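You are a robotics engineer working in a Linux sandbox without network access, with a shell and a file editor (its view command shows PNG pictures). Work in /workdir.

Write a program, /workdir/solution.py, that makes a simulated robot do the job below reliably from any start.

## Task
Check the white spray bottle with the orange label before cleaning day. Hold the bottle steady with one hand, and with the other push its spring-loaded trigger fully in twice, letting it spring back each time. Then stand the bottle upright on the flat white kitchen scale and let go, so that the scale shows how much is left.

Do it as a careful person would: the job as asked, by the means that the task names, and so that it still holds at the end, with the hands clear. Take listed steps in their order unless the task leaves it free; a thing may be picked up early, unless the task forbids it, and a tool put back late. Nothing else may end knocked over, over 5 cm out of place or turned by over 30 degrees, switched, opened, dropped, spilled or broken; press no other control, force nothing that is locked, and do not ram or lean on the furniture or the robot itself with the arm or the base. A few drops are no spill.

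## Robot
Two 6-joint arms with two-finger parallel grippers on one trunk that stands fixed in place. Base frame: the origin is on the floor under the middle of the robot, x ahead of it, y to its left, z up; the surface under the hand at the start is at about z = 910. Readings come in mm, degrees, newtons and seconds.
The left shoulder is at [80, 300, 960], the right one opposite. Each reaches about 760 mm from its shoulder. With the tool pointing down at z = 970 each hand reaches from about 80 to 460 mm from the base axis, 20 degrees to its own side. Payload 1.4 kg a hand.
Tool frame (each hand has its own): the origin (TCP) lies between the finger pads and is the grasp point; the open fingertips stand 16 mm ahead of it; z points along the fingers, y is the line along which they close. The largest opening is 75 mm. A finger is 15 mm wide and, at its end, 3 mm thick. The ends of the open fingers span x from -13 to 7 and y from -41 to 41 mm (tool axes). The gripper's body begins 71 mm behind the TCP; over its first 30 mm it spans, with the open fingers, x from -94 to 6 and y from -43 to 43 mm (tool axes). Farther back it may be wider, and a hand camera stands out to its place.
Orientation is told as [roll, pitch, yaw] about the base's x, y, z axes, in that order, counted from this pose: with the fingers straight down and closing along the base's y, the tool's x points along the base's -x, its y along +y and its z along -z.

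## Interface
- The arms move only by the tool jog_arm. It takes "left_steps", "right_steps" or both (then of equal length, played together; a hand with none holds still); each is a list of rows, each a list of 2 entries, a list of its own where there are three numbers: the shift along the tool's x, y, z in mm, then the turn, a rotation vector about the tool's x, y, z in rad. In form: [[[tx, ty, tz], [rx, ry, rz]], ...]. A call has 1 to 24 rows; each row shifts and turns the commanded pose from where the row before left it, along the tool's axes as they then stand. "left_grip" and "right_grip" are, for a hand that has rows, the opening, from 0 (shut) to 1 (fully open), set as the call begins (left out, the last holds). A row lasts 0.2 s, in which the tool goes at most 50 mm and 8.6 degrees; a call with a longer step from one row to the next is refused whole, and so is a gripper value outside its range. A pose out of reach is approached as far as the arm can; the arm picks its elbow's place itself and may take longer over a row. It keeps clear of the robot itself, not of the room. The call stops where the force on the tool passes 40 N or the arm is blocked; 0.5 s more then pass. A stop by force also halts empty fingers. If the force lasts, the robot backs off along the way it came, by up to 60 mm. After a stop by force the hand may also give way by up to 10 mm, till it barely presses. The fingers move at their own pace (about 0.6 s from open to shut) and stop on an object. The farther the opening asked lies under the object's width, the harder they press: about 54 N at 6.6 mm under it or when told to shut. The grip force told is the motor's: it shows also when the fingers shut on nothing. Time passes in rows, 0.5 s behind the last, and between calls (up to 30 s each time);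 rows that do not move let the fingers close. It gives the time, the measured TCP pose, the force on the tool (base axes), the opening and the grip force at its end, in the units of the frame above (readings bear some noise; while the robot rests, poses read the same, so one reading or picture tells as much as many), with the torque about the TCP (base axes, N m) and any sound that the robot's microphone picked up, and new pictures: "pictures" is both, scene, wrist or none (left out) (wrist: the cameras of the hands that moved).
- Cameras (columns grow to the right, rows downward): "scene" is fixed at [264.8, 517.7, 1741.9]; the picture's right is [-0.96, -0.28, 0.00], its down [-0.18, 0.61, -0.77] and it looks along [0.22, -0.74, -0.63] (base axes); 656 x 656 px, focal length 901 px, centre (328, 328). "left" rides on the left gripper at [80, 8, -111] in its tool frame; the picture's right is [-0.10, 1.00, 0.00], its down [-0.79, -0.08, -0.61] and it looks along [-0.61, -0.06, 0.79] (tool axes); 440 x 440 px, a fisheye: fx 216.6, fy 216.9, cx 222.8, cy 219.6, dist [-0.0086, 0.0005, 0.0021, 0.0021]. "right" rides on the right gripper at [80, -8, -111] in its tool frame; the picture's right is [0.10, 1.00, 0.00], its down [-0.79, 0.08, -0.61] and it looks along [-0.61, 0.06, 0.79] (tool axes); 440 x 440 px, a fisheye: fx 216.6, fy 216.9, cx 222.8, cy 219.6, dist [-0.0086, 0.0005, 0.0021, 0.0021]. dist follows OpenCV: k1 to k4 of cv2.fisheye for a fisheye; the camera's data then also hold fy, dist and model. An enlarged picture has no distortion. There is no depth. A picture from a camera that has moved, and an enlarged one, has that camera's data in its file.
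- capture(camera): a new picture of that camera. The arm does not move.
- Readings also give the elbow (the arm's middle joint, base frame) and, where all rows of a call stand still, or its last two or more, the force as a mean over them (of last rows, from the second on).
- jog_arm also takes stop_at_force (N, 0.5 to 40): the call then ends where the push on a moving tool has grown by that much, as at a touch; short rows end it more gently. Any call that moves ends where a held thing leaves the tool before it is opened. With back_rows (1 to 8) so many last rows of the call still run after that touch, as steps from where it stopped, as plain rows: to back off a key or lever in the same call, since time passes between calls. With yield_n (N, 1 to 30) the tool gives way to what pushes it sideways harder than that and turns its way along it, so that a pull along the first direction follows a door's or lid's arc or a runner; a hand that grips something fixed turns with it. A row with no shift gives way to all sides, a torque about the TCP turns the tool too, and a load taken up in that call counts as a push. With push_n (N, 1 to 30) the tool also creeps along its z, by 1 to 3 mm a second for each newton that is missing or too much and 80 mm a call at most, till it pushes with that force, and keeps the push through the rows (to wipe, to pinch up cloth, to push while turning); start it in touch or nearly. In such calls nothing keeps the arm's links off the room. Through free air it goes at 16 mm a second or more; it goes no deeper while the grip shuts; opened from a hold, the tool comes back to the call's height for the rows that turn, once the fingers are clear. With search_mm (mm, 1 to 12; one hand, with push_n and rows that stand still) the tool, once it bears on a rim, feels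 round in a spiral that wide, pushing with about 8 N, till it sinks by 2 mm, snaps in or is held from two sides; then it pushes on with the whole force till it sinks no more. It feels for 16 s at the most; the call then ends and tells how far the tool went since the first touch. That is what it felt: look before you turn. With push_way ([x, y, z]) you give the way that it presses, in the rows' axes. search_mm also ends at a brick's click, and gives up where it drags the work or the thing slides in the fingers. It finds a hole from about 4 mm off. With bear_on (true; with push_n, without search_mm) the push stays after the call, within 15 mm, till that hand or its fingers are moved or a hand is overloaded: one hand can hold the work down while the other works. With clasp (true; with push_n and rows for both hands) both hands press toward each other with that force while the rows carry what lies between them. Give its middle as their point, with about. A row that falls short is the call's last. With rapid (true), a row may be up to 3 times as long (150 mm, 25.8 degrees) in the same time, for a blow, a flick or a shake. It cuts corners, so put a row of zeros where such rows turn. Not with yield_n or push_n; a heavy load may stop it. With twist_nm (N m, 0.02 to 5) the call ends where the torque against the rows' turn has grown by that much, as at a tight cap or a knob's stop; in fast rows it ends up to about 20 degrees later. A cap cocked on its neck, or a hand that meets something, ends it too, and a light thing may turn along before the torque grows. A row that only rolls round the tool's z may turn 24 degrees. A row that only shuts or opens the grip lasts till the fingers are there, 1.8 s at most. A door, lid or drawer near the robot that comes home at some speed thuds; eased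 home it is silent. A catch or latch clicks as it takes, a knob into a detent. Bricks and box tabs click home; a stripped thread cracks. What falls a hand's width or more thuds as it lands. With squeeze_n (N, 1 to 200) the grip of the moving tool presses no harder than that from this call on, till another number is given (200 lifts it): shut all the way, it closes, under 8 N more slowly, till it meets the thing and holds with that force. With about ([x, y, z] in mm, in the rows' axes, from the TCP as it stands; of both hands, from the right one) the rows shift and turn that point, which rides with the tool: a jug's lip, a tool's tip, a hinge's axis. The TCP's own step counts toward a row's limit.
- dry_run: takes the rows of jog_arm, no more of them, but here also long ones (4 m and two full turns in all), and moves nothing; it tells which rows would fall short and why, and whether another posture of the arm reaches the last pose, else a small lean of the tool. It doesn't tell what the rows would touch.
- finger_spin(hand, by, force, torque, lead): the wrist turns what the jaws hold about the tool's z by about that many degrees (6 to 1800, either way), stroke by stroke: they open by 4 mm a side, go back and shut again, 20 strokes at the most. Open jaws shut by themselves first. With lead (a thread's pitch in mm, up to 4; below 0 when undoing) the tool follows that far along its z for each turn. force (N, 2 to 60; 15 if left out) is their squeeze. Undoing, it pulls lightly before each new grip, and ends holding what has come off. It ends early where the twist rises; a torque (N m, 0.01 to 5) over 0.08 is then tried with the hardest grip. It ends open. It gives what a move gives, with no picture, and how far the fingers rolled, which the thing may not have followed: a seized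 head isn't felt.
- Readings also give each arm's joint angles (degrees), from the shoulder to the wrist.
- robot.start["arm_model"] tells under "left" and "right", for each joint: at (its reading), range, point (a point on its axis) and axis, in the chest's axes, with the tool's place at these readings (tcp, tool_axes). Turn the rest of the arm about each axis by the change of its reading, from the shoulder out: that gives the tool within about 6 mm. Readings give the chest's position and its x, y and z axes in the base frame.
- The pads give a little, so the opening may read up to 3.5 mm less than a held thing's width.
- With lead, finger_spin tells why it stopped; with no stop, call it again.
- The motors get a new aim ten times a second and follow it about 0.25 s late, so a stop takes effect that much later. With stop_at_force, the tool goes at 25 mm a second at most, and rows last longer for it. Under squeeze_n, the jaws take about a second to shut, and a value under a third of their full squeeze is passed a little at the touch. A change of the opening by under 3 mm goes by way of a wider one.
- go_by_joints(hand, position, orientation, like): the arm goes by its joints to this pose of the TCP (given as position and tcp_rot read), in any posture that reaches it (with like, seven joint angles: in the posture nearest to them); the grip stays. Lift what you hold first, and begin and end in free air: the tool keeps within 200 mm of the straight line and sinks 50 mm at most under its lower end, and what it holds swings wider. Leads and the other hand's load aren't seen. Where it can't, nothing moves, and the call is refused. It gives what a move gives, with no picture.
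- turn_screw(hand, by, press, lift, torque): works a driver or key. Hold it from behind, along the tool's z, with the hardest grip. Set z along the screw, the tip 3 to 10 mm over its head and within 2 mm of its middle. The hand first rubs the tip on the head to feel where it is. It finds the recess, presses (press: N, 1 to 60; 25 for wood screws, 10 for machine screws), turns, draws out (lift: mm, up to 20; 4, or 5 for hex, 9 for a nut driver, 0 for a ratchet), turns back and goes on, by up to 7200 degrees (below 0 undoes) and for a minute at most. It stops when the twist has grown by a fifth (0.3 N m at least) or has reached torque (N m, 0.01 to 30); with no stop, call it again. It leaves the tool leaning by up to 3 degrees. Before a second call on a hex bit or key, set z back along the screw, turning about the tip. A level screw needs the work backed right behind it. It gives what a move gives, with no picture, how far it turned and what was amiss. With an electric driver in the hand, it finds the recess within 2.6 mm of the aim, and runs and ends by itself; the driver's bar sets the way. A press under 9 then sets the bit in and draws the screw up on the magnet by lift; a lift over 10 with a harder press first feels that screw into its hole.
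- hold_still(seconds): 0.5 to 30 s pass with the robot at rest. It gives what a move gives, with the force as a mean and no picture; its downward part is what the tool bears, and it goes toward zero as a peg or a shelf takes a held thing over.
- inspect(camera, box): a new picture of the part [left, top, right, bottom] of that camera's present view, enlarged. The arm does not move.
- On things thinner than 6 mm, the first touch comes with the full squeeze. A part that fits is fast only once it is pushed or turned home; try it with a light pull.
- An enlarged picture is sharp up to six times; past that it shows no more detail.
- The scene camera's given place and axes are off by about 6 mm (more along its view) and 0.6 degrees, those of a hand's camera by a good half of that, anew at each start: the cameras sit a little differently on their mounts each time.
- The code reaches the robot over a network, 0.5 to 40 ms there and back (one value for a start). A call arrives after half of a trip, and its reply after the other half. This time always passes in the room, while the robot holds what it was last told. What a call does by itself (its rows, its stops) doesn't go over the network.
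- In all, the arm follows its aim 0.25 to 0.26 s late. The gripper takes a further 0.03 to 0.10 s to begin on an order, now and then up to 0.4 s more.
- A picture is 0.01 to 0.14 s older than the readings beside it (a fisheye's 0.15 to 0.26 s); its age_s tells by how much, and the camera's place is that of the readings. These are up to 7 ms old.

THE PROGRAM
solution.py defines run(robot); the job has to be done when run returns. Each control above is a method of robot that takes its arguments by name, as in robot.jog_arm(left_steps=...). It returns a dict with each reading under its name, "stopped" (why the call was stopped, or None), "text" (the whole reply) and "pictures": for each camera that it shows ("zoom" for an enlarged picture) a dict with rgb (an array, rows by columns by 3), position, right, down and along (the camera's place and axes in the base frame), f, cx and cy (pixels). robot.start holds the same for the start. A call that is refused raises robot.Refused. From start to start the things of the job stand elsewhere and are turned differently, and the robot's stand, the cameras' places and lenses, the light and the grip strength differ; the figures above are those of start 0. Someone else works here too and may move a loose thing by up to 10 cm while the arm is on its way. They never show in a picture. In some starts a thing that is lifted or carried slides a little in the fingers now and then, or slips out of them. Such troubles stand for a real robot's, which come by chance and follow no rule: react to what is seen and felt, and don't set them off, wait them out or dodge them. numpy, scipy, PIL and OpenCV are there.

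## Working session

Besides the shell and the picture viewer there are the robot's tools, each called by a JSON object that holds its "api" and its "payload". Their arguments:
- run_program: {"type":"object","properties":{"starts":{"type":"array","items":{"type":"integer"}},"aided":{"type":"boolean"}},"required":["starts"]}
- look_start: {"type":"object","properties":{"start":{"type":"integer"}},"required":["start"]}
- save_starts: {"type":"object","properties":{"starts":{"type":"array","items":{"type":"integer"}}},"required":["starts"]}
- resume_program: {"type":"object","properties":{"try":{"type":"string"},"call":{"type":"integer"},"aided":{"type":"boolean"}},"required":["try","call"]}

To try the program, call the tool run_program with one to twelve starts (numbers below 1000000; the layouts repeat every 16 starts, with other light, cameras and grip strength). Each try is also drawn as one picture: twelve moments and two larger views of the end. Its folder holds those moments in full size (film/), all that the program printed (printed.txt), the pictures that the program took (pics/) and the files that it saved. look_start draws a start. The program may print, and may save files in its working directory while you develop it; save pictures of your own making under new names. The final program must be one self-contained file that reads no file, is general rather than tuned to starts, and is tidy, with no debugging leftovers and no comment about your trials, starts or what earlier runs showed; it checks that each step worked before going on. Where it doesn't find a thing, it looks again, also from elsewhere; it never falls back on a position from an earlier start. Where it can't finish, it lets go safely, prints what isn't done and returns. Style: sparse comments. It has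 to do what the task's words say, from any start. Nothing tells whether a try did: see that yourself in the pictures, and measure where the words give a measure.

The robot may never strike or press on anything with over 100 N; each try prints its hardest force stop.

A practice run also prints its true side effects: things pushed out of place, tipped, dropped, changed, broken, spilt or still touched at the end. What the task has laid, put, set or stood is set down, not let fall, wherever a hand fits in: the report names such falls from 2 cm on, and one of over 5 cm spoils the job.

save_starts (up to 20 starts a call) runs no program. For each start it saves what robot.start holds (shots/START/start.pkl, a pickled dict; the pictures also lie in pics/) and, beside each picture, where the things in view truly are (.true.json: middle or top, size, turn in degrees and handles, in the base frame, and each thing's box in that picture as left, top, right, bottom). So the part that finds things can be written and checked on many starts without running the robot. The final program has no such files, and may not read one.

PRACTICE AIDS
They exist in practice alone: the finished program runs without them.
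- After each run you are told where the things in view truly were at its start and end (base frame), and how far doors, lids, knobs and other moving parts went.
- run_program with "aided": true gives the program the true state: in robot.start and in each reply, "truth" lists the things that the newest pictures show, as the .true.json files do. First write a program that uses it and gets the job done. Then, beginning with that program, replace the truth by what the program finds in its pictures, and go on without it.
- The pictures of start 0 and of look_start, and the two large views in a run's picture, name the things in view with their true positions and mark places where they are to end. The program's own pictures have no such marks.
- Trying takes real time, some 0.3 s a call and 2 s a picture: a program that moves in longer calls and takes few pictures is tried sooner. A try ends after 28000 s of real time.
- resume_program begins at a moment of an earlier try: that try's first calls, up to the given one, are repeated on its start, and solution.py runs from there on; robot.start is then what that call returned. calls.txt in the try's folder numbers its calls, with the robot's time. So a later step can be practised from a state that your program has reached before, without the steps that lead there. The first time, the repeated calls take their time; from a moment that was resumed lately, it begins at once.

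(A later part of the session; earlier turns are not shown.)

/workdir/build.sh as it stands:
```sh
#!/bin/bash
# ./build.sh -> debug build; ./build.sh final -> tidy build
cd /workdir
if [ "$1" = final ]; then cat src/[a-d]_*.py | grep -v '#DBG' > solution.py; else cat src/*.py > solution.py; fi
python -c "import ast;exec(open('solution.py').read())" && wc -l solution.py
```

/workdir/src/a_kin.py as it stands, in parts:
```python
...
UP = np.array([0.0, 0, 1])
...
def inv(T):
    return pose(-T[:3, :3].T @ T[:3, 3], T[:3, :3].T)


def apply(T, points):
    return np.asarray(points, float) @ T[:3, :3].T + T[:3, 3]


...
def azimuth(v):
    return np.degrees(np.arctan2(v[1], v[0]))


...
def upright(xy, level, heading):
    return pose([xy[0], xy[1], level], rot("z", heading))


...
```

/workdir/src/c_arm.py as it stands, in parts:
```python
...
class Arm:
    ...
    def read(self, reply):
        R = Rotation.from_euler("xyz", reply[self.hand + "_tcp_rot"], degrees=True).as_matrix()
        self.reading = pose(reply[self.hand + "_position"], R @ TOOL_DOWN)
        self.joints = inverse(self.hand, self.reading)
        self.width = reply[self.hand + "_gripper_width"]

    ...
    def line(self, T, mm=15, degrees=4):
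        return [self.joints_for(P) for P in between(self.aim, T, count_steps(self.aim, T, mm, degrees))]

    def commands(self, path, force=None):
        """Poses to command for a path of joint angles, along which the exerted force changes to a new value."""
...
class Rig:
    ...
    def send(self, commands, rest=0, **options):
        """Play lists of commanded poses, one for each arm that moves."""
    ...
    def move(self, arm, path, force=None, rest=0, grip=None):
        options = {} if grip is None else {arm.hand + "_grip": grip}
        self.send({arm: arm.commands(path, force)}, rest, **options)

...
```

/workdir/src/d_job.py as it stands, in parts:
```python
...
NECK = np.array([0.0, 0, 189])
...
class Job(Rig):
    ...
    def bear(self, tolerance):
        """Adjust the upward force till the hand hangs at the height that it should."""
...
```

```bash
cd /workdir && cat src/d_job.py
```

```text
# ---------------------------------------------------------------- the job

STANDOFF = 130.0
NECK = np.array([0.0, 0, 189])
TRIGGER_FACE = np.array([45.0, 0, 211])
FINGERTIP = np.array([-4.0, 0, 16])
PUSH = np.array([-0.96, 0, 0.27])  # square to the trigger's face at half its travel
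PUSH_FORCES = (15, 18, 21)


def park_pose(arm):
    return pose([385, 300 * SIDE[arm.hand], 1010], facing(0, 33))


def hand_pose(point, heading, gap, on_tool):
    """The tool, nearly level, with one of its points a gap short of a point in the room."""
    R = facing(heading, -10 * (1 - gap / STANDOFF))
    return pose(point - gap * facing(heading)[:, 2] - R @ on_tool, R)


def grip_pose(B, angle, gap=0.0):
    """The neck between the pads; at angle 0 the hand comes from behind the bottle, at 180 from the nozzle."""
    return hand_pose(apply(B, NECK), azimuth(B[:, 0]) + angle, gap, [0, 0, 0])


def push_pose(B, angle, gap=0.0, pull=0.0):
    return hand_pose(apply(B @ hinge(pull), TRIGGER_FACE), azimuth(B[:, 0]) + angle, gap, FINGERTIP)


def cheapest(options):
    return min(options, key=lambda option: option[0])


class Job(Rig):
    def __init__(self, robot):
        super().__init__(robot)
        self.scale = None
        self.holder = None
        self.held = None  # the bottle in the holder's tool frame
        self.weight = 7.0
        self.pushes = 0
        self.weighed = False

    # Finding things

    def locate_scale(self):
        view = self.overview()
        rough, _ = find_scale(view, (600, -50), (250, 450), range(-90, 90, 6))
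        scale, share = find_scale(view, rough[:2, 3], (20, 20), azimuth(rough[:, 0]) + np.arange(-4, 5, 2))
        trace("scale", scale[:2, 3], round(azimuth(scale[:, 0])), round(share, 2))  #DBG
        if share < 0.45:
            return False
        turned = scale @ pose([0, 0, 0], rot("z", 180))
        self.scale = turned if shows_display(view, turned) and not shows_display(view, scale) else scale
        return True

    def level_under(self, B):
        on_scale = scale_distance(apply(inv(self.scale), B[:3, 3])) < 0
        return SCALE_TOP if on_scale else COUNTER

    def scene_look(self, guess, level=None):
        """The upright bottle near a guess as the scene camera sees it, or None."""
        view = self.zoom(apply(guess, HEAD), 85)
        score, B = match_bottle(view, guess, range(-180, 180, 10), 50)[0]
        B, _, share = fit_bottle(view, B, lean=1.5)
        trace_fit("scene", view, score, share, B)  #DBG
        if score < 0.7 or share < 0.5 or tilt(B) > 8:
            return None
        return on_support(view, B, self.level_under(B) if level is None else level)

    def locate_bottle(self):
        for guess in spot_bottles(self.overview())[:4]:
            B = self.scene_look(guess)
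            if B is not None:
                return B
        return None

    def survey(self):
        """Find the scale and the standing bottle."""
        if self.locate_scale():
            B = self.locate_bottle()
            if B is not None:
                return B
        raise Setback("the scale or the standing bottle was not found")

    def hand_view(self, arm, guess, half):
        view = self.zoom(apply(guess, 205 * UP), half, arm)
        view.hide([apply(arm.tool, block) for block in finger_blocks(arm.width)])
        return view

    def hand_search(self, arm, guess):
        """The bottle as a hand's camera sees it, from a guess that may be some centimetres and degrees off."""
        _, guess = match_bottle(self.hand_view(arm, guess, 130), guess, (-15, 0, 15), 70)[0]
        view = self.hand_view(arm, guess, 85)
        centre = apply(guess, HEAD)
        seen = Sighting(guess, 0, 0)
        for roll in (0, -4, 4, -8, 8):
            rolled = pose(centre, turn_by(roll * unit(centre - view.eye))) @ pose(-centre) @ guess
            for score, B in match_bottle(view, rolled, range(-20, 21, 10), 20)[:2]:
                if score > 0.5 and seen.share < 0.85:
                    seen = max(seen, fit_bottle(view, B), key=lambda s: s.share)
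        trace_fit(arm.hand, view, score, seen.share, seen.pose, seen.pull, arm)  #DBG
        if seen.share < 0.55:
            raise Setback("the bottle is not where it was")
        return seen

    def hand_look(self, arm, guess, pull=None):
        view = self.hand_view(arm, guess, 70)
        seen = fit_bottle(view, guess, pull=pull)
        if seen.share < 0.75:
            for score, B in match_bottle(view, guess, range(-30, 31, 10), 30)[:3]:
                seen = max(seen, fit_bottle(view, B, pull=pull), key=lambda s: s.share)
        trace_fit(arm.hand, view, 0, seen.share, seen.pose, seen.pull, arm)  #DBG
        if seen.share < 0.55:
            raise Setback("the bottle is not where it was")
        return seen

    def look_standing(self, arm, guess, level, first=False):
        if arm.camera_shift is None and arm.width > 70:
            arm.camera_shift = camera_shift(self.zoom(arm.tool[:3, 3], 75, arm), arm.tool, arm.width)
            trace("camera", arm.hand, arm.camera_shift)  #DBG
        seen = (self.hand_search if first else self.hand_look)(arm, guess).pose
        if tilt(seen) > (7 if arm.sightings else 15):
            raise Setback("the bottle does not stand upright")
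        in_tool = inv(arm.tool) @ seen
        arm.calibrate(in_tool, level)
        return arm.tool @ in_tool

    # Planning

    def best_grip(self, arm, B, front):
        """The cost and angle of the easiest grip on the neck, from the nozzle's side or from behind."""
        side = SIDE[arm.hand]
        angles = [(180 + a, a / 9) for a in range(-20, 21, 5)] if front else \
            [(side * a, (a - 15) / 25) for a in range(-15, 46, 5)]
        return cheapest((odd ** 2 + arm.strain(grip_pose(B, a), 8 * UP) + arm.strain(grip_pose(B, a, STANDOFF)), a)
                        for a, odd in angles)

    def best_push(self, arm, B):
        force = 20 * B[:3, :3] @ PUSH
        return cheapest((((a - 180) / 14) ** 2 + arm.strain(push_pose(B, a), force) + arm.strain(push_pose(B, a, 80)), a)
                        for a in range(155, 206, 5))

    def work_place(self, front):
        """Where the held bottle should stand for the other hand to grip it (front) or else to push its trigger."""
        arm, other = self.holder, self.other(self.holder)

        def cost(B):
            force = 8 * UP if front else -20 * B[:3, :3] @ PUSH
            theirs = self.best_grip(other, B, False) if front else self.best_push(other, B)
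            return arm.strain(B @ inv(self.held), force) + theirs[0]

        here = self.bottle
        options = [(cost(here) - 1.5, None)]
        for x in (520, 560):
            for y in range(-60, 181, 40):
                if scale_distance(apply(inv(self.scale), [x, y, 0])) > 85:
                    for heading in range(90, 131, 10):
                        B = upright((x, y), COUNTER, -SIDE[arm.hand] * heading * (-1 if front else 1))
                        options.append((cost(B) + norm(B[:2, 3] - here[:2, 3]) / 300, B))
        trace("work", options[0][0], cheapest(options)[0])  #DBG
        return cheapest(options)[1]

    # Handling the bottle

    @property
    def bottle(self):
        return self.holder.tool @ self.held

    def park(self, arm):
        if arm.aim[2, 3] < 990:
            self.move(arm, arm.line(pose((1000 - arm.aim[2, 3]) * UP) @ arm.aim, 30))
        self.swing(arm, park_pose(arm), grip=1)

    def withdraw(self, arm, distance):
        heading = azimuth(arm.aim[:, 2])
        self.move(arm, arm.line(pose(arm.aim[:3, 3] - distance * facing(heading)[:, 2], facing(heading, -3))), np.zeros(3))
        self.park(arm)

    def grasp(self, arm, start, angle):
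        level = start[2, 3]
        self.swing(arm, grip_pose(start, angle, STANDOFF), grip=1)
        B = self.look_standing(arm, start, level, first=True)
        for gap in (65, 0, 0, 0):
            self.move(arm, arm.line(grip_pose(B, angle, gap)), rest=2)
            self.settle(arm, 5 if gap else 2.5)
            B = self.look_standing(arm, B, level)
            if norm(apply(inv(arm.tool) @ B, NECK)) < 3:
                break
        self.holder, self.held = arm, inv(arm.tool) @ B
        self.set_grip(arm, 0)
        self.check_hold()
        seen = self.scene_look(start, level)
        drift = apply(start if seen is None else seen, HEAD) - apply(self.bottle, HEAD)
        arm.drift = arm.drift + drift * [1, 1, 0]
        trace("drift", arm.drift, "offsets", arm.offsets)  #DBG

    def check_hold(self):
        arm = self.holder
        if not 22 < arm.width < 40:
            raise Setback("the bottle's neck is not between the fingers")
        self.held = inv(arm.tool) @ self.hand_look(arm, self.bottle).pose

    def bear(self, tolerance):
        """Adjust the upward force till the hand hangs at the height that it should."""
        arm = self.holder
        for _ in range(8):
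            low = arm.aim[2, 3] - arm.tool[2, 3]
            if abs(low) < tolerance:
                break
            give = arm.place(arm.goal + wind_up(arm.hand, arm.goal, UP))[2, 3] - arm.aim[2, 3]
            self.weight = np.clip(self.weight + 0.8 * low / give, 1, 14)
            self.move(arm, [arm.goal] * 2, self.weight * UP)

    def lift(self, height):
        arm, B = self.holder, self.bottle
        self.move(arm, [arm.goal] * 5, self.weight * UP)
        for z in (B[2, 3] + 12, height):
            self.move(arm, arm.line(upright(apply(B, NECK), z, azimuth(B[:, 0])) @ inv(self.held), 6, 2))
            self.bear(4)
        self.check_hold()

    def carry(self, target):
        """Bring the held bottle over a target, just clear of the counter and the scale."""
        arm, B = self.holder, self.bottle
        way = apply(inv(self.scale), np.linspace(B[:3, 3], target[:3, 3], 20))
        height = (SCALE_TOP if scale_distance(way).min() < 75 else COUNTER) + 18
        self.lift(height)
        A, Z = (upright(apply(T, NECK), height, azimuth(T[:, 0])) for T in (B, target))
        for P in between(A, Z, count_steps(A, Z, 70, 30)):
            self.move(arm, arm.line(P @ inv(self.held), 10, 4), rest=1)
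            self.bear(5)
            self.check_hold()
        self.settle(arm, 4)

    def set_down(self):
        arm, B = self.holder, self.bottle
        level = self.level_under(B)
        self.move(arm, arm.line(upright(apply(B, NECK), level, azimuth(B[:, 0])) @ inv(self.held), 4, 1))
        arm.lead, arm.trim = np.zeros(6), np.zeros(6)
        self.move(arm, [arm.goal] * 8, np.zeros(3), rest=1)
        self.check_hold()
        if abs(self.bottle[2, 3] - level) > 9 or tilt(self.bottle) > 6:
            raise Setback("the bottle has not come to stand flat")

    def release(self):
        arm = self.holder
        self.set_grip(arm, 0.5)
        self.set_grip(arm, 1)
        self.holder = None
        self.withdraw(arm, 110)

    # The steps of the job

    def hold_for_pushing(self):
        """Get the bottle into one hand, gripped from behind, with its trigger toward the other hand."""
        for _ in range(3):
            B = self.survey()
            options = []
            for arm in self.arms:
                for front in (False, True):
                    cost, angle = self.best_grip(arm, B, front)
                    options.append((cost + 4 * front + 0.7 * ((arm is self.right) == front), arm, front, angle))
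            trace("grips", [(round(float(min(c, 99)), 1), a.hand, f, g) for c, a, f, g in options])  #DBG
            _, arm, front, angle = cheapest(options)
            self.grasp(arm, B, angle)
            self.locate_scale()
            target = self.work_place(front)
            if target is not None:
                self.carry(target)
                self.set_down()
            if not front:
                return
            self.release()
        raise Setback("the bottle could not be turned to be held from behind")

    def press(self, pusher, B, angle, force, gap=0.0, pull=0.0):
        """Move the fingertips along the trigger's way while both arms build up or shed opposite forces."""
        push = force * B[:3, :3] @ PUSH
        path = [pusher.joints_for(T) for T in between(pusher.aim, push_pose(B, angle, gap, pull), 8)]
        self.send({pusher: pusher.commands(path, push),
                   self.holder: self.holder.commands([self.holder.goal] * 8, -push * [1.08, 1.08, 1])}, rest=2)

    def work_trigger(self):
        self.hold_for_pushing()
        pusher, B = self.other(self.holder), self.bottle
        _, angle = self.best_push(pusher, B)
        level = self.level_under(B)
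        self.swing(pusher, push_pose(B, angle, 80), grip=1)
        B = self.look_standing(pusher, B, level, first=True)
        self.move(pusher, pusher.line(push_pose(B, angle, 25)), rest=2)
        B = self.look_standing(pusher, B, level)
        self.set_grip(pusher, 0)
        for _ in range(2):
            for _ in range(4):
                self.move(pusher, pusher.line(push_pose(B, angle, 8), 8), rest=2)
                self.settle(pusher, 2.5)
                B = self.hand_look(pusher, B).pose
                if norm(difference(pusher.tool, push_pose(B, angle, 8))[0]) < 3:
                    break
            self.move(pusher, pusher.line(push_pose(B, angle), 3))
            for force in PUSH_FORCES:
                self.press(pusher, B, angle, force, pull=FULL_PULL)
                seen = self.hand_look(pusher, B, pull=17)
                if seen.pull > 19:
                    break
            self.press(pusher, B, angle, 0)
            self.move(pusher, pusher.line(push_pose(B, angle, 12), 6), rest=2)
            seen = self.hand_look(pusher, B, pull=0)
            B = seen.pose
            self.pushes += 1
        self.withdraw(pusher, 60)

    def weigh(self):
        arm = self.right
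        if self.holder is self.left:
            self.release()
        if self.holder is None:
            B = self.survey()
            self.grasp(arm, B, cheapest(self.best_grip(arm, B, front) for front in (False, True))[1])
        self.check_hold()
        self.locate_scale()
        pan = apply(self.scale, PAN)
        heading = azimuth(pan - shoulder(arm.hand)) + 20 + azimuth(self.bottle[:, 0]) - azimuth(arm.tool[:, 2])
        self.carry(upright(pan, SCALE_TOP, heading))
        self.locate_scale()
        self.scene_look(self.bottle, self.bottle[2, 3])
        self.set_down()
        self.release()
        B = self.survey()
        trace("on pan", apply(inv(self.scale), B[:3, 3]) - PAN)  #DBG


def run(robot):
    job = Job(robot)
    try:
        for arm in job.arms:
            job.park(arm)
        job.work_trigger()
        job.weigh()
    except Setback as why:
        print(why)
    finally:  #DBG
        trace_end(job)  #DBG
```

```bash
cd /workdir && cat src/b_vis.py && cat src/z_dbg.py && cat dev/tr.sh && cat dev/e6.py
```

```text
# ---------------------------------------------------------------- pictures

class View:
    """A picture and its camera."""

    def __init__(self, picture):
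        self.rgb = np.asarray(picture["rgb"])
        axes = np.array([picture["right"], picture["down"], picture["along"]], float).T
        self.T = pose(picture["position"], Rotation.from_matrix(axes).as_matrix())
        self.f = np.array([picture["f"], picture.get("fy", picture["f"])], float)
        self.c = np.array([picture["cx"], picture["cy"]], float)
        self.fisheye = [*picture["dist"][::-1], 1] if picture.get("model") == "fisheye" else None
        self.clear = np.pad(np.ones(np.subtract(self.rgb.shape[:2], 8), np.float32), 4)

    @property
    def eye(self):
        return self.T[:3, 3]

    def project(self, points):
        d = apply(inv(self.T), points)
        if self.fisheye is None:
            return self.c + self.f * d[..., :2] / np.maximum(d[..., 2:], 1)
        r = norm(d[..., :2], axis=-1, keepdims=True) + 1e-9
        t = np.arctan2(r, d[..., 2:])
        return self.c + self.f * d[..., :2] / r * t * np.polyval(self.fisheye, t * t)

    def rays(self, pixels):
        m = (np.asarray(pixels, float) - self.c) / self.f
        r = norm(m, axis=-1, keepdims=True) + 1e-9
        t = np.arctan(r)
        if self.fisheye is not None:
            for _ in range(6):
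                t = r / np.polyval(self.fisheye, t * t)
        return np.concatenate([m / r * np.sin(t), np.cos(t)], -1) @ self.T[:3, :3].T

    def at_level(self, ray, z):
        return self.eye + ray * (z - self.eye[2]) / ray[2]

    def sample(self, image, points):
        at = np.atleast_2d(*(self.project(points) - 0.5).astype(np.float32).T)
        return cv2.remap(image, at[0].T.copy(), at[1].T.copy(), cv2.INTER_LINEAR)

    def silhouette(self, blocks):
        mask = np.zeros(self.rgb.shape[:2], np.uint8)
        for corners in blocks:
            hull = cv2.convexHull(((self.project(corners) - 0.5) * 16).round().astype(np.int32))
            cv2.fillConvexPoly(mask, hull, 1, shift=4)
        return mask.astype(np.float32)

    def hide(self, blocks):
        self.clear *= 1 - cv2.dilate(self.silhouette(blocks), np.ones((11, 11)))

    @cached_property
    def gradients(self):
        image = cv2.GaussianBlur(np.log(self.rgb.astype(np.float32) + 80), (0, 0), 0.9) * 1.7
        return cv2.Sobel(image, -1, 1, 0) / 8, cv2.Sobel(image, -1, 0, 1) / 8

    @cached_property
    def orange(self):
        r, g, b = np.moveaxis(cv2.GaussianBlur(self.rgb.astype(np.float32), (0, 0), 0.6), 2, 0)
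        vivid = (r - b > 0.48 * r) & (r - b > 32)
        return (vivid & (g - b < 0.54 * (r - b)) & (g - b > 0.1 * (r - b))).astype(np.float32)


def sight_axes(eye, point, up=UP):
    ahead = unit(point - eye)
    across = unit(np.cross(ahead, up))
    return across, np.cross(ahead, across), ahead


def slopes(image):
    image = cv2.GaussianBlur(image.astype(np.float32), (0, 0), 1.3)
    return np.dstack([cv2.Sobel(image, -1, 1, 0), cv2.Sobel(image, -1, 0, 1)]) / 8


def edge_directions(grey, faint):
    g = slopes(np.log(grey + 20.0))
    return g / np.hypot(norm(g, axis=2, keepdims=True), faint)


def slide_outline(edges, outline):
    """The best agreement (up to 1) of an outline's slopes with the edges, and its top left corner there."""
    _, best, _, corner = cv2.minMaxLoc(cv2.matchTemplate(edges, outline, cv2.TM_CCORR))
    return best / norm(outline, axis=2).sum(), np.array(corner)


def camera_shift(view, tool, width):
    """How far a hand's camera sits from its given place (tool axes), judged by the open fingertips, or None."""
    edges = edge_directions(view.rgb.max(2), 0.04)
    outline = -slopes(view.silhouette([apply(tool, block) for block in finger_blocks(width)]))
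    A, b = np.zeros((3, 3)), np.zeros(3)
    for side in (-1, 1):
        tip = apply(tool, [0, side * (width / 2 + 2), 4])
        u, v = view.project(tip).astype(int)
        left, top = max(u - 80, 0), max(v - 80, 0)
        score, corner = slide_outline(edges[top:v + 80, left:u + 80], outline[v - 35:v + 35, u - 35:u + 35])
        if score < 0.45:
            return None
        ray = view.rays(view.project(tip) + corner + [left - u + 35, top - v + 35])
        aside = np.eye(3) - np.outer(ray, ray)
        A, b = A + aside, b + aside @ (tip - view.eye)
    shift = np.linalg.solve(A, b) @ tool[:3, :3]
    return shift if norm(shift) < 25 else None


# ---------------------------------------------------------------- the scale

SCALE_HALF = np.array([110.0, 85.0])
SCALE_TOP = COUNTER + 18
PAN = np.array([18.0, 0, 0])  # the scale's x runs from its display toward the pan


def scale_distance(points):
    """Distance from the scale's rounded rim, in its own frame; negative inside."""
    return norm(np.maximum(np.abs(points[..., :2]) - SCALE_HALF + 18, 0), axis=-1) - 18


def level_grid(half_x, half_y):
    x, y = np.meshgrid(np.arange(-half_x, half_x + 1, 2.0), np.arange(-half_y, half_y + 1, 2.0))
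    return np.dstack([x, y, 0 * x])


def find_scale(view, near, reach, headings):
    """The pose of the scale's top within reach of a place, and how much of its rim shows there."""
    area = level_grid(*np.add(reach, 140)) + [near[0], near[1], SCALE_TOP]
    white = cv2.morphologyEx(view.sample(view.rgb.min(2), area), cv2.MORPH_OPEN, np.ones((7, 7)))
    shown = cv2.erode(view.sample(view.clear, area), np.ones((5, 5)))
    edges = edge_directions(white, 0.03) * shown[..., None]
    found = []
    for heading in headings:
        plate = np.clip(0.5 - scale_distance(level_grid(140, 140) @ rot("z", heading)) / 2, 0, 1)
        score, (u, v) = slide_outline(edges, slopes(plate))
        found.append((score, upright(area[v + 70, u + 70], SCALE_TOP, heading)))
    return max(found, key=lambda f: f[0])[::-1]


def shows_display(view, scale):
    """Whether the greenish display lies where this pose of the scale puts it."""
    def green(centre):
        r, g, b = np.moveaxis(np.log(view.sample(view.rgb, apply(scale, level_grid(12, 24) + centre)) + 10.0), 2, 0)
        return np.median(2 * g - r - b)

    return green([-86, 10, 0]) - green([-40, 10, 0]) > 0.07


# ---------------------------------------------------------------- the bottle
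# Its frame: the origin under its foot, z up the neck, x toward the nozzle.

class Solid:
    """A convex piece of the bottle."""

    def __init__(self, part, points):
        self.part, self.points = part, np.array(points, float)
        self.planes = np.unique(ConvexHull(self.points).equations.round(4), axis=0).astype(np.float32)
        self.middle = (self.points.min(0) + self.points.max(0)) / 2
        self.radius = norm(self.points - self.middle, axis=1).max()

    def depth(self, eye, rays):
        out = np.full(rays.shape[:-1], np.inf)
        close = norm(np.cross(self.middle - eye, rays), axis=-1) < self.radius
        gap = (self.planes[:, :3] @ eye + self.planes[:, 3]).astype(np.float32)
        rate = rays[close].astype(np.float32) @ self.planes[:, :3].T
        t = -gap / np.where(rate == 0, 1e-12, rate)
        near, far = np.where(rate < 0, t, 0).max(-1), np.where(rate < 0, np.inf, t).min(-1)
        out[close] = np.where(near < far, near, np.inf)
        return out


def ring(z, a, b=None, power=2.0):
    t = np.arange(32) * np.pi / 16
    c, s = np.cos(t), np.sin(t)
    k = (np.abs(c) ** power + np.abs(s) ** power) ** (-1 / power)
    return list(np.c_[a * c * k, (b or a) * s * k, np.full(32, z)])


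def slab(half, bevel, *profile):
    profile = np.array(profile, float)
    ahead, behind = unit(np.roll(profile, -1, 0) - profile), unit(np.roll(profile, 1, 0) - profile)
    inset = profile + bevel * (ahead + behind) / np.abs(ahead[:, :1] * behind[:, 1:] - ahead[:, 1:] * behind[:, :1])
    return [(x, side * y, z) for rim, y in ((profile, half - bevel), (inset, half)) for x, z in rim for side in (-1, 1)]


BODY = [(5, 52.9, 29.3, 2.61), (85, 52.9, 29.3, 2.61), (97, 52.8, 28.7, 2.66), (109, 50.4, 27.5, 2.62),
        (121, 44.8, 24.4, 2.6), (135, 37.4, 20.3, 2.57), (150, 29.6, 20.4, 2.37), (162, 23.2, 20, 2.17),
        (174, 16.9, 16.6), (181, 14.2), (188, 13.5), (208, 13.5)]
PARTS = [
    Solid("collar", ring(208, 16.2) + ring(226.2, 16.2)),
    Solid("stem", ring(226.2, 10.4) + ring(241, 10.4)),
    Solid("nozzle", slab(7.8, 0.8, (44.3, 251.7), (57.3, 251.7), (57.3, 266.4), (44.3, 266.4))),
    Solid("trigger", slab(6.5, 0.6, (30.3, 246.1), (39.6, 247.2), (46.4, 220), (39.2, 222.1))),
    Solid("trigger", slab(6.5, 0.6, (46.4, 220), (43.4, 201), (38.4, 201), (39.2, 222.1))),
    Solid("head", slab(11.7, 1.6, (-15.8, 236.4), (11.5, 238.9), (43.8, 248.6), (43, 269.4), (-20.6, 266),
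                       (-28.2, 262.7))),
    Solid("head", slab(11.7, 1.6, (-20.6, 266), (-28.2, 262.7), (-32, 257.1), (-39.3, 230.4), (-33.4, 225.3),
                       (-15.8, 236.4))),
] + [Solid("body", ring(*a) + ring(*b)) for a, b in zip(BODY, BODY[1:])]
NAMES = np.array([solid.part for solid in PARTS] + [""])
ORANGE = np.isin(NAMES, ["collar", "stem", "nozzle", "trigger"])
HEAD = np.array([0.0, 0, 230])
PIVOT = np.array([33.0, 0, 248])
FULL_PULL = 20.0

Sighting = namedtuple("Sighting", "pose pull share")


def hinge(pull):
    return pose(PIVOT, rot("y", pull)) @ pose(-PIVOT)


def first_hit(eye, targets, pull):
    """Index of the piece seen from eye toward each target, -1 for none."""
    back = inv(hinge(pull))
    rays = unit(targets - eye)
    depth = np.array([s.depth(apply(back, eye), rays @ back[:3, :3].T) if s.part == "trigger" else s.depth(eye, rays)
                      for s in PARTS])
    return np.where(np.isfinite(depth.min(0)), depth.argmin(0), -1)


def borders(eye, pull):
    """The parts' borders as seen from eye: points, outward directions and the piece of each."""
    across, down, ahead = sight_axes(eye, 150 * UP)
    points, normals, owner = [], [], []
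    for i, solid in enumerate(PARTS):
        V = apply(hinge(pull), solid.points) if solid.part == "trigger" else solid.points
        flat = (V - eye) @ np.c_[across, down] / np.maximum((V - eye) @ ahead, 1)[:, None]
        hull = V[ConvexHull(flat).vertices]
        edge = np.roll(hull, -1, 0) - hull
        way = np.r_[0, np.cumsum(norm(np.cross(edge, unit(hull - eye)), axis=1))]
        at = np.arange(0.5, way[-1], 1.2 if V[:, 2].max() > 200 else 2.5)
        k = np.searchsorted(way, at) - 1
        P = hull[k] + edge[k] * ((at - way[k]) / np.diff(way)[k])[:, None]
        points.append(P)
        normals.append(unit(np.cross(edge[k], P - eye)))
        owner.append(np.full(len(P), i))
    P, N, owner = map(np.concatenate, (points, normals, owner))
    keep = (first_hit(eye, P - 0.1 * N, pull) == owner) & (NAMES[first_hit(eye, P + 0.4 * N, pull)] != NAMES[owner])
    return P[keep], N[keep], owner[keep]


def match_bottle(view, guess, turns, reach):
    """Scores and rough poses near a guess, best first, from sliding the orange parts over the picture."""
    centre = apply(guess, HEAD)
    across, down, _ = sight_axes(view.eye, centre, guess[:3, 2])
    plane = pose(centre, np.c_[across, down, np.cross(across, down)])
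    seen = cv2.GaussianBlur(view.sample(view.orange, apply(plane, level_grid(66 + reach, 66 + reach))), (0, 0), 1.0)
    found = []
    for turn in turns:
        B = guess @ pose([0, 0, 0], rot("z", turn))
        hits = first_hit(apply(inv(B), view.eye), apply(inv(B) @ plane, level_grid(66, 66)), 0)
        model = cv2.GaussianBlur(ORANGE[hits].astype(np.float32), (0, 0), 1.0)
        both = cv2.matchTemplate(seen, model, cv2.TM_CCORR)
        either = cv2.matchTemplate(seen * seen, np.ones_like(model), cv2.TM_CCORR) + (model * model).sum() + 1
        _, best, _, (u, v) = cv2.minMaxLoc(2 * both / either)
        found.append((best, pose((2 * u - reach) * across + (2 * v - reach) * down) @ B))
    return sorted(found, key=lambda f: -f[0])


def spot_bottles(view):
    """Rough poses, best first, of what looks like the head of a standing bottle anywhere on the counter."""
    _, _, stats, centres = cv2.connectedComponentsWithStats(view.orange.astype(np.uint8))
    tried, found = [], []
    for k in np.argsort(-stats[1:, 4])[:30] + 1:
        ray = view.rays(centres[k] + 0.5)
        p = view.at_level(ray, COUNTER + 222)
        plausible = stats[k, 4] >= 6 and (p - view.eye) @ ray > 100 and 330 < p[0] < 900 and abs(p[1]) < 550
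        if plausible and all(norm(p - q) > 25 for q in tried):
            tried.append(p)
            found.append(match_bottle(view, upright(p, COUNTER, 0), range(0, 360, 15), 50)[0])
    return [B for score, B in sorted(found, key=lambda f: -f[0]) if score > 0.5]


def nearest_edges(view, points, normals, spread):
    """For each point, the way along its normal to the likeliest edge in the picture, and that edge's strength."""
    px = view.project(points)
    along = unit(view.project(points + np.cross(normals, unit(points - view.eye))) - px)
    outward = along[:, ::-1] * [1, -1]
    scale = ((view.project(points + normals) - px) * outward).sum(1)
    steps = np.linspace(-2.5, 2.5, 41)
    spread = np.maximum(spread, 0.7 / np.abs(scale))
    at = (px[:, None] - 0.5 + (outward * (scale * spread)[:, None])[:, None] * steps[:, None]).astype(np.float32)
    gx, gy = (cv2.remap(g, at[..., 0], at[..., 1], cv2.INTER_CUBIC) for g in view.gradients)
    across, beside = (((gx * d[:, :1, None] + gy * d[:, 1:, None]) ** 2).sum(2) for d in (outward, along))
    g = np.sqrt(np.maximum(across - 3 * beside, 0))
    a, b, c = g[:, :-2], g[:, 1:-1], g[:, 2:]
    strength = ((b > a) & (b >= c)) * b * b / (b * b + 0.04 ** 2)
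    k = (strength * (1 + 2 * b) * np.exp(-steps[1:-1] ** 2 / 2)).argmax(1)
    a, b, c, strength = (v[np.arange(len(k)), k] for v in (a, b, c, strength))
    return spread * (steps[k + 1] + 0.125 * np.clip(0.5 * (a - c) / (a - 2 * b + c - 1e-9), -1, 1)), strength


def fit_bottle(view, guess, lean=4.0, pull=None):
    """Refine a pose, and the trigger's pull if one is given, till the model's borders lie on the picture's edges."""
    centre = apply(guess, HEAD)
    home = np.r_[np.zeros(6), pull or 0]
    prior = 1 / np.array([30, 30, 30, lean, lean, 15, 0.01 if pull is None else 30]) ** 2
    x, B = home, guess
    for i, soft in enumerate((3, 3, 2.5, 2, 2, 1.5, 1.5, 1, 1, 0.8, 0.6, 0.5, 0.4, 0.4, 0.4)):
        if i % 3 == 0 or pull is not None:
            P, N, owner = borders(apply(inv(B), view.eye), x[6])
            shown = view.sample(view.clear, apply(B, P)).ravel() > 0.5 if len(P) else []
            if np.sum(shown) < 60:
                return Sighting(guess, 0, 0)
            P, N, owner = P[shown], N[shown], owner[shown]
        points, normals = apply(B, P), N @ B[:3, :3].T
        spread = soft * (0.7 + norm(P - HEAD, axis=1) / 70)
        gap, strength = nearest_edges(view, points, normals, spread)
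        weight = strength / (1 + (gap / spread) ** 2) ** 2
        swing = np.cross(P - PIVOT, N)[:, 1] * (NAMES[owner] == "trigger")
        J = np.c_[normals, np.radians(np.cross(points - apply(B, HEAD), normals)), np.radians(swing)]
        x = x + np.linalg.solve(J.T @ (J * weight[:, None]) + np.diag(prior), J.T @ (weight * gap) - prior * (x - home))
        B = pose(centre + x[:3], turn_by(x[3:6])) @ pose(-centre) @ guess
    good = (np.abs(gap) < 0.7) & (strength > 0.3)
    if good.mean() > getattr(view, 'dbg', (0, np.zeros(1)))[1].mean(): view.dbg = points, good  #DBG
    return Sighting(B, x[6], good.mean())


def on_support(view, B, level):
    """The upright pose with its foot at this level that looks from this camera as B does."""
    return upright(view.at_level(apply(B, HEAD) - view.eye, level + HEAD[2]), level, azimuth(B[:, 0]))


import pickle, sys
np.set_printoptions(precision=1, suppress=True, linewidth=220)
LOG, IMS, FITS, LAST = [], [], [], {}
def trace(*a):
    LOG.append(" ".join(str(x) for x in a))
def truth_text(reply=None):
    if reply and reply.get("truth"):
        LAST.update({t["name"]: t for t in reply["truth"]})
    b, t, s = (LAST.get(n) for n in ("spray bottle", "spray bottle trigger", "kitchen scale"))
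    return f"| T {b['centre']} phi {wrap(b['yaw'] + 180):.0f} tilt {b['tilt']} foot {b['foot_top_z'][0]:.0f} pull {t and t['now']} sc {s and s['centre'][:2]}" if b else ""
def callers():
    f, out = sys._getframe(2), []
    while f and f.f_code.co_name != "run":
        out.append(f.f_code.co_name); f = f.f_back
    return "<".join([n for n in out if n not in ("send", "move")][:2])
def trace_move(rig, commands, reply):
    LAST["n"] = LAST.get("n", 0) + 1
    text = ""
    for arm in commands:
        d, w = difference(arm.aim, arm.tool)
        text += f" {arm.hand[0]} {arm.tool[:3, 3].round()} az {azimuth(arm.tool[:, 2]):.0f} e{d}{w} ff{arm.force} F{np.array(reply[arm.hand + '_contact_force']).round()} w{arm.width}"
    trace(f"{reply['time_s']:.1f}", callers(), text, truth_text(reply))
    extra = [l for l in reply["text"].splitlines() if not l.startswith(("time_s", "left_", "right_", "chest", "truth", "left joints", "right joints"))]
    if extra or reply["stopped"]: trace("  !!", reply["stopped"], extra)
def trace_zoom(rig, view, reply):
    truth_text(reply)
def trace_fit(cam, v, score, share, B, pull=0, arm=None):
    rel = f"neck{apply(inv(arm.tool) @ B, NECK)} tip{apply(inv(B) @ arm.tool, FINGERTIP)}" if arm else ""
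    trace(f"   #{len(IMS)} {cam} {callers()} score {score:.2f} share {share:.2f} head{apply(B, HEAD)} phi {azimuth(B[:, 0]):.1f} tilt {tilt(B):.1f} pull {pull:.1f}", rel, truth_text() if not arm else ("Tpull", LAST.get("spray bottle trigger", {}).get("now")) if pull > 1 else "")
    FITS.append(dict(cam=cam, jpg=cv2.imencode(".png", v.rgb)[1], T=v.T, f=v.f, c=v.c, B=B, pull=pull, share=share, tool=arm and arm.tool, width=arm and arm.width, truth=dict(LAST), who=callers()))
    k = 330 / v.rgb.shape[1]
    im = cv2.resize(v.rgb[..., ::-1], (330, 330), interpolation=cv2.INTER_AREA)
    if hasattr(v, "dbg"):
        for p, g in zip(v.project(v.dbg[0]) * k - .5, v.dbg[1]):
            cv2.circle(im, tuple(int(q) for q in p.round()), 0 if g else 1, (0, 255, 0) if g else (255, 0, 255), -1)
    cv2.putText(im, f"#{len(IMS)} {cam} {share:.2f} {pull:.1f}", (2, 14), 0, .5, (255, 0, 0), 2)
    IMS.append(im)
def trace_end(job):
    open("trace.txt", "w").write("\n".join(LOG) + "\n")
    pickle.dump(FITS, open("fits.pkl", "wb"))
    for n in range(0, len(IMS), 24):
        ims = IMS[n:n + 24]; ims = ims + [ims[0] * 0] * (-len(ims) % 6)
        cv2.imwrite(f"sheet{n // 24}.jpg", np.vstack([np.hstack(ims[i:i + 6]) for i in range(0, len(ims), 6)]))
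#!/bin/bash
# tr.sh RUNDIR  -> compact trace
sed 's/  */ /g; s/\.0,/,/g; s/\. / /g; s/\.0\]/]/g; s/\.\]/]/g; s/score 0.00 //; s/\[ /[/g; s/ff\[-*0 -*0 -*0\] //g; s/ pull -*0.0//; s/hand_look<//; s/np.float64//g' /workdir/runs/$1/trace.txt

def run(robot):
    try: run2(robot)
    finally: trace_end(0)

def run2(robot):
    job = Job(robot)
    for arm in job.arms: job.park(arm)
    B = job.survey(); arm = job.right
    job.grasp(arm, B, cheapest(job.best_grip(arm, B, f) for f in (False, True))[1])
    q = arm.goal
    def go(name, fs, dz=0):
        p0 = arm.reading[:3, 3].copy(); l0 = arm.sent[:3, 3] - p0
        path = [arm.joints_for(T) for T in between(arm.aim, pose(dz * UP) @ arm.aim, len(fs))]
        cmds = sum((arm.commands([j], f * UP) for j, f in zip(path, fs)), [])
        t = job.robot.jog_arm(right_steps=[arm.row_to(c) for c in cmds]); arm.read(t)
        st = t["stopped"]
        trace(name, len(fs), "lag0 %.0f lag1 %.0f" % (norm(l0), norm(cmds[-1][:3, 3] - arm.reading[:3, 3])), "moved", arm.reading[:3, 3] - p0, "Fz", t["right_contact_force"][2], t["time_s"], st and st[8:18], truth_text(t)[28:56])
        if st:
            arm.restart(); job.move(arm, [q] * 2, np.zeros(3))
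        return not st
    def zero():
        for k in range(3):
            if arm.force.any(): 
                f = arm.force[2]; n = int(abs(f) / 3) + 1
                try: job.move(arm, [q] * n, np.zeros(3))
                except Setback: trace("zero blocked")
    LOG.clear()
    for f in (-1.5, -3, -5, -8, 3, 5, 6.5):
        if go(f"ramp{f}", np.linspace(0, f, 4)[1:]):
            go(" still", [f] * 12) and go(" creep", np.linspace(f, f * 1.1, 13)[1:])
        zero()
    for n in (4, 6, 12):
        go("ramp-8", np.linspace(0, -8, n + 1)[1:]); zero()
    for k in range(3):
        if go("up", [2.2, 4.5, 6.8, 9], 10) and go(" up", [9] * 1, 6) and go(" still", [9] * (1, 3, 12)[k]) and go(" creep", [9] * (1, 3, 12)[k], 2):
            go(" down", [8.5] * 3, -18)
        zero()
    trace_end(job)
```

```bash
cd /workdir && cat runs/015_start13/trace.txt | cut -c1-170 | grep -v '^[0-9]' | head -60; ls runs | tail -8
```

```text
ramp-1.5 3 lag0 4 lag1 21 moved [ 0.3  0.5 -0.7] Fz 1.4 22.4 None i -145 tilt 0 foot 910 pull 
 still 12 lag0 21 lag1 21 moved [0.1 0.  0. ] Fz 1.4 25.3 None i -145 tilt 0 foot 910 pull 
 creep 12 lag0 21 lag1 22 moved [ 1.1  0.4 -0.1] Fz 1.2 28.2 None i -145 tilt 0 foot 910 pull 
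ramp-3 3 lag0 3 lag1 40 moved [ 0.2  0.4 -2. ] Fz 3.3 30.0 None i -145 tilt 0 foot 910 pull 
 still 12 lag0 40 lag1 40 moved [0.1 0.  0.1] Fz 2.9 33.0 None i -145 tilt 0 foot 910 pull 
 creep 12 lag0 40 lag1 43 moved [ 0.4 -0.6 -0.2] Fz 3.9 35.9 None i -145 tilt 0 foot 910 pull 
ramp-5 3 lag0 5 lag1 65 moved [-1.2  2.4 -2.8] Fz 5.3 37.9 None i -145 tilt 0 foot 910 pull 
 still 12 lag0 65 lag1 65 moved [ 0.2 -0.2  0.1] Fz 4.4 40.8 None i -145 tilt 0 foot 910 pull 
 creep 12 lag0 65 lag1 71 moved [-0.1  0.7 -0.2] Fz 4.6 43.7 None i -145 tilt 0 foot 910 pull 
ramp-8 3 lag0 3 lag1 102 moved [ 0.1  1.5 -4.8] Fz 7.3 45.8 None i -145 tilt 0 foot 910 pull 
 still 12 lag0 102 lag1 102 moved [0.1 0.  0. ] Fz 6.6 48.7 None i -145 tilt 0 foot 910 pull 
 creep 12 lag0 102 lag1 117 moved [ 0.4 -2.   4.8] Fz 0.4 52.1 in row 12  i -145 tilt 0 foot 910 pull 
  !! None ['stops so far: 1']
ramp3 3 lag0 4 lag1 41 moved [-0.8  0.8  2.1] Fz -4.0 54.1 None i -144 tilt 0 foot 910 pull 
 still 12 lag0 41 lag1 41 moved [ 0.   0.  -0.2] Fz -3.5 57.0 None i -144 tilt 0 foot 910 pull 
 creep 12 lag0 41 lag1 45 moved [ 0.2 -0.3  0. ] Fz -4.1 60.0 None i -144 tilt 0 foot 910 pull 
  !! None ['stops so far: 1']
ramp5 3 lag0 4 lag1 67 moved [-0.8 -1.2  2.9] Fz -4.1 62.0 None i -144 tilt 0 foot 910 pull 
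 still 12 lag0 67 lag1 67 moved [-0.3  0.2  0.1] Fz -4.4 64.9 None i -144 tilt 0 foot 910 pull 
 creep 12 lag0 67 lag1 73 moved [ 0.  -0.1  0.3] Fz -5.9 67.8 None i -144 tilt 0 foot 910 pull 
  !! None ['stops so far: 1']
ramp6.5 3 lag0 3 lag1 89 moved [ 0.4 -0.2 -0.3] Fz 0.0 70.4 in row 3 ( i -144 tilt 0 foot 910 pull 
  !! None ['stops so far: 2']
ramp-8 4 lag0 2 lag1 104 moved [ 1.7  1.3 -0.1] Fz -0.6 73.1 in row 4 ( i -144 tilt 1 foot 910 pull 
  !! None ['stops so far: 3']
ramp-8 6 lag0 1 lag1 106 moved [-0.4  0.  -0.2] Fz 0.4 76.2 in row 6 ( i -144 tilt 0 foot 910 pull 
  !! None ['stops so far: 4']
ramp-8 12 lag0 5 lag1 101 moved [ 0.5  0.1 -0.3] Fz -0.4 80.6 in row 12  i -144 tilt 0 foot 910 pull 
  !! None ['stops so far: 5']
up 4 lag0 2 lag1 138 moved [-1.8 -1.1  0.6] Fz 0.0 83.4 in row 4 ( i -144 tilt 0 foot 910 pull 
  !! None ['stops so far: 6']
up 4 lag0 6 lag1 138 moved [-1.4 -2.7 -0.2] Fz -1.4 86.1 in row 4 ( i -144 tilt 1 foot 910 pull 
  !! None ['stops so far: 7']
up 4 lag0 3 lag1 137 moved [-3.6 -0.1  1.3] Fz -3.5 89.0 in row 4 ( i -144 tilt 2 foot 909 pull 
  !! None ['stops so far: 8']
013_start13
013_start15
013_start2
013_start4
013_start8
013_start9
014_start13
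015_start13
```

```bash
cd /workdir && python - <<'E'
import re
p='src/d_job.py'; s=open(p).read()
s=s.replace('''        self.move(arm, [arm.goal] * 5, self.weight * UP)
        for z in (B[2, 3] + 12, height):
            self.move(arm, arm.line(upright(apply(B, NECK), z, azimuth(B[:, 0])) @ inv(self.held), 6, 2))
            self.bear(4)
''','''        load = arm.commands([arm.goal] * 5, self.weight * UP)
        rise = arm.commands(arm.line(upright(apply(B, NECK), B[2, 3] + 28, azimuth(B[:, 0])) @ inv(self.held), 6, 2))
        self.send({arm: load + rise}, rest=1)
        self.bear(4)
        self.move(arm, arm.line(upright(apply(B, NECK), height, azimuth(B[:, 0])) @ inv(self.held), 6, 2))
''')
s=s.replace('''        self.move(arm, arm.line(upright(apply(B, NECK), level, azimuth(B[:, 0])) @ inv(self.held), 4, 1))
        arm.lead, arm.trim = np.zeros(6), np.zeros(6)
        self.move(arm, [arm.goal] * 8, np.zeros(3), rest=1)
''','''        lower = arm.commands(arm.line(upright(apply(B, NECK), level, azimuth(B[:, 0])) @ inv(self.held), 4, 1))
        arm.lead, arm.trim = np.zeros(6), np.zeros(6)
        self.send({arm: lower + arm.commands([arm.goal] * 8, np.zeros(3))}, rest=1)
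''')
s=s.replace("self.weight = 7.0","self.weight = 8.3")
open(p,'w').write(s)
E
./build.sh
```

```text
1019 solution.py
```

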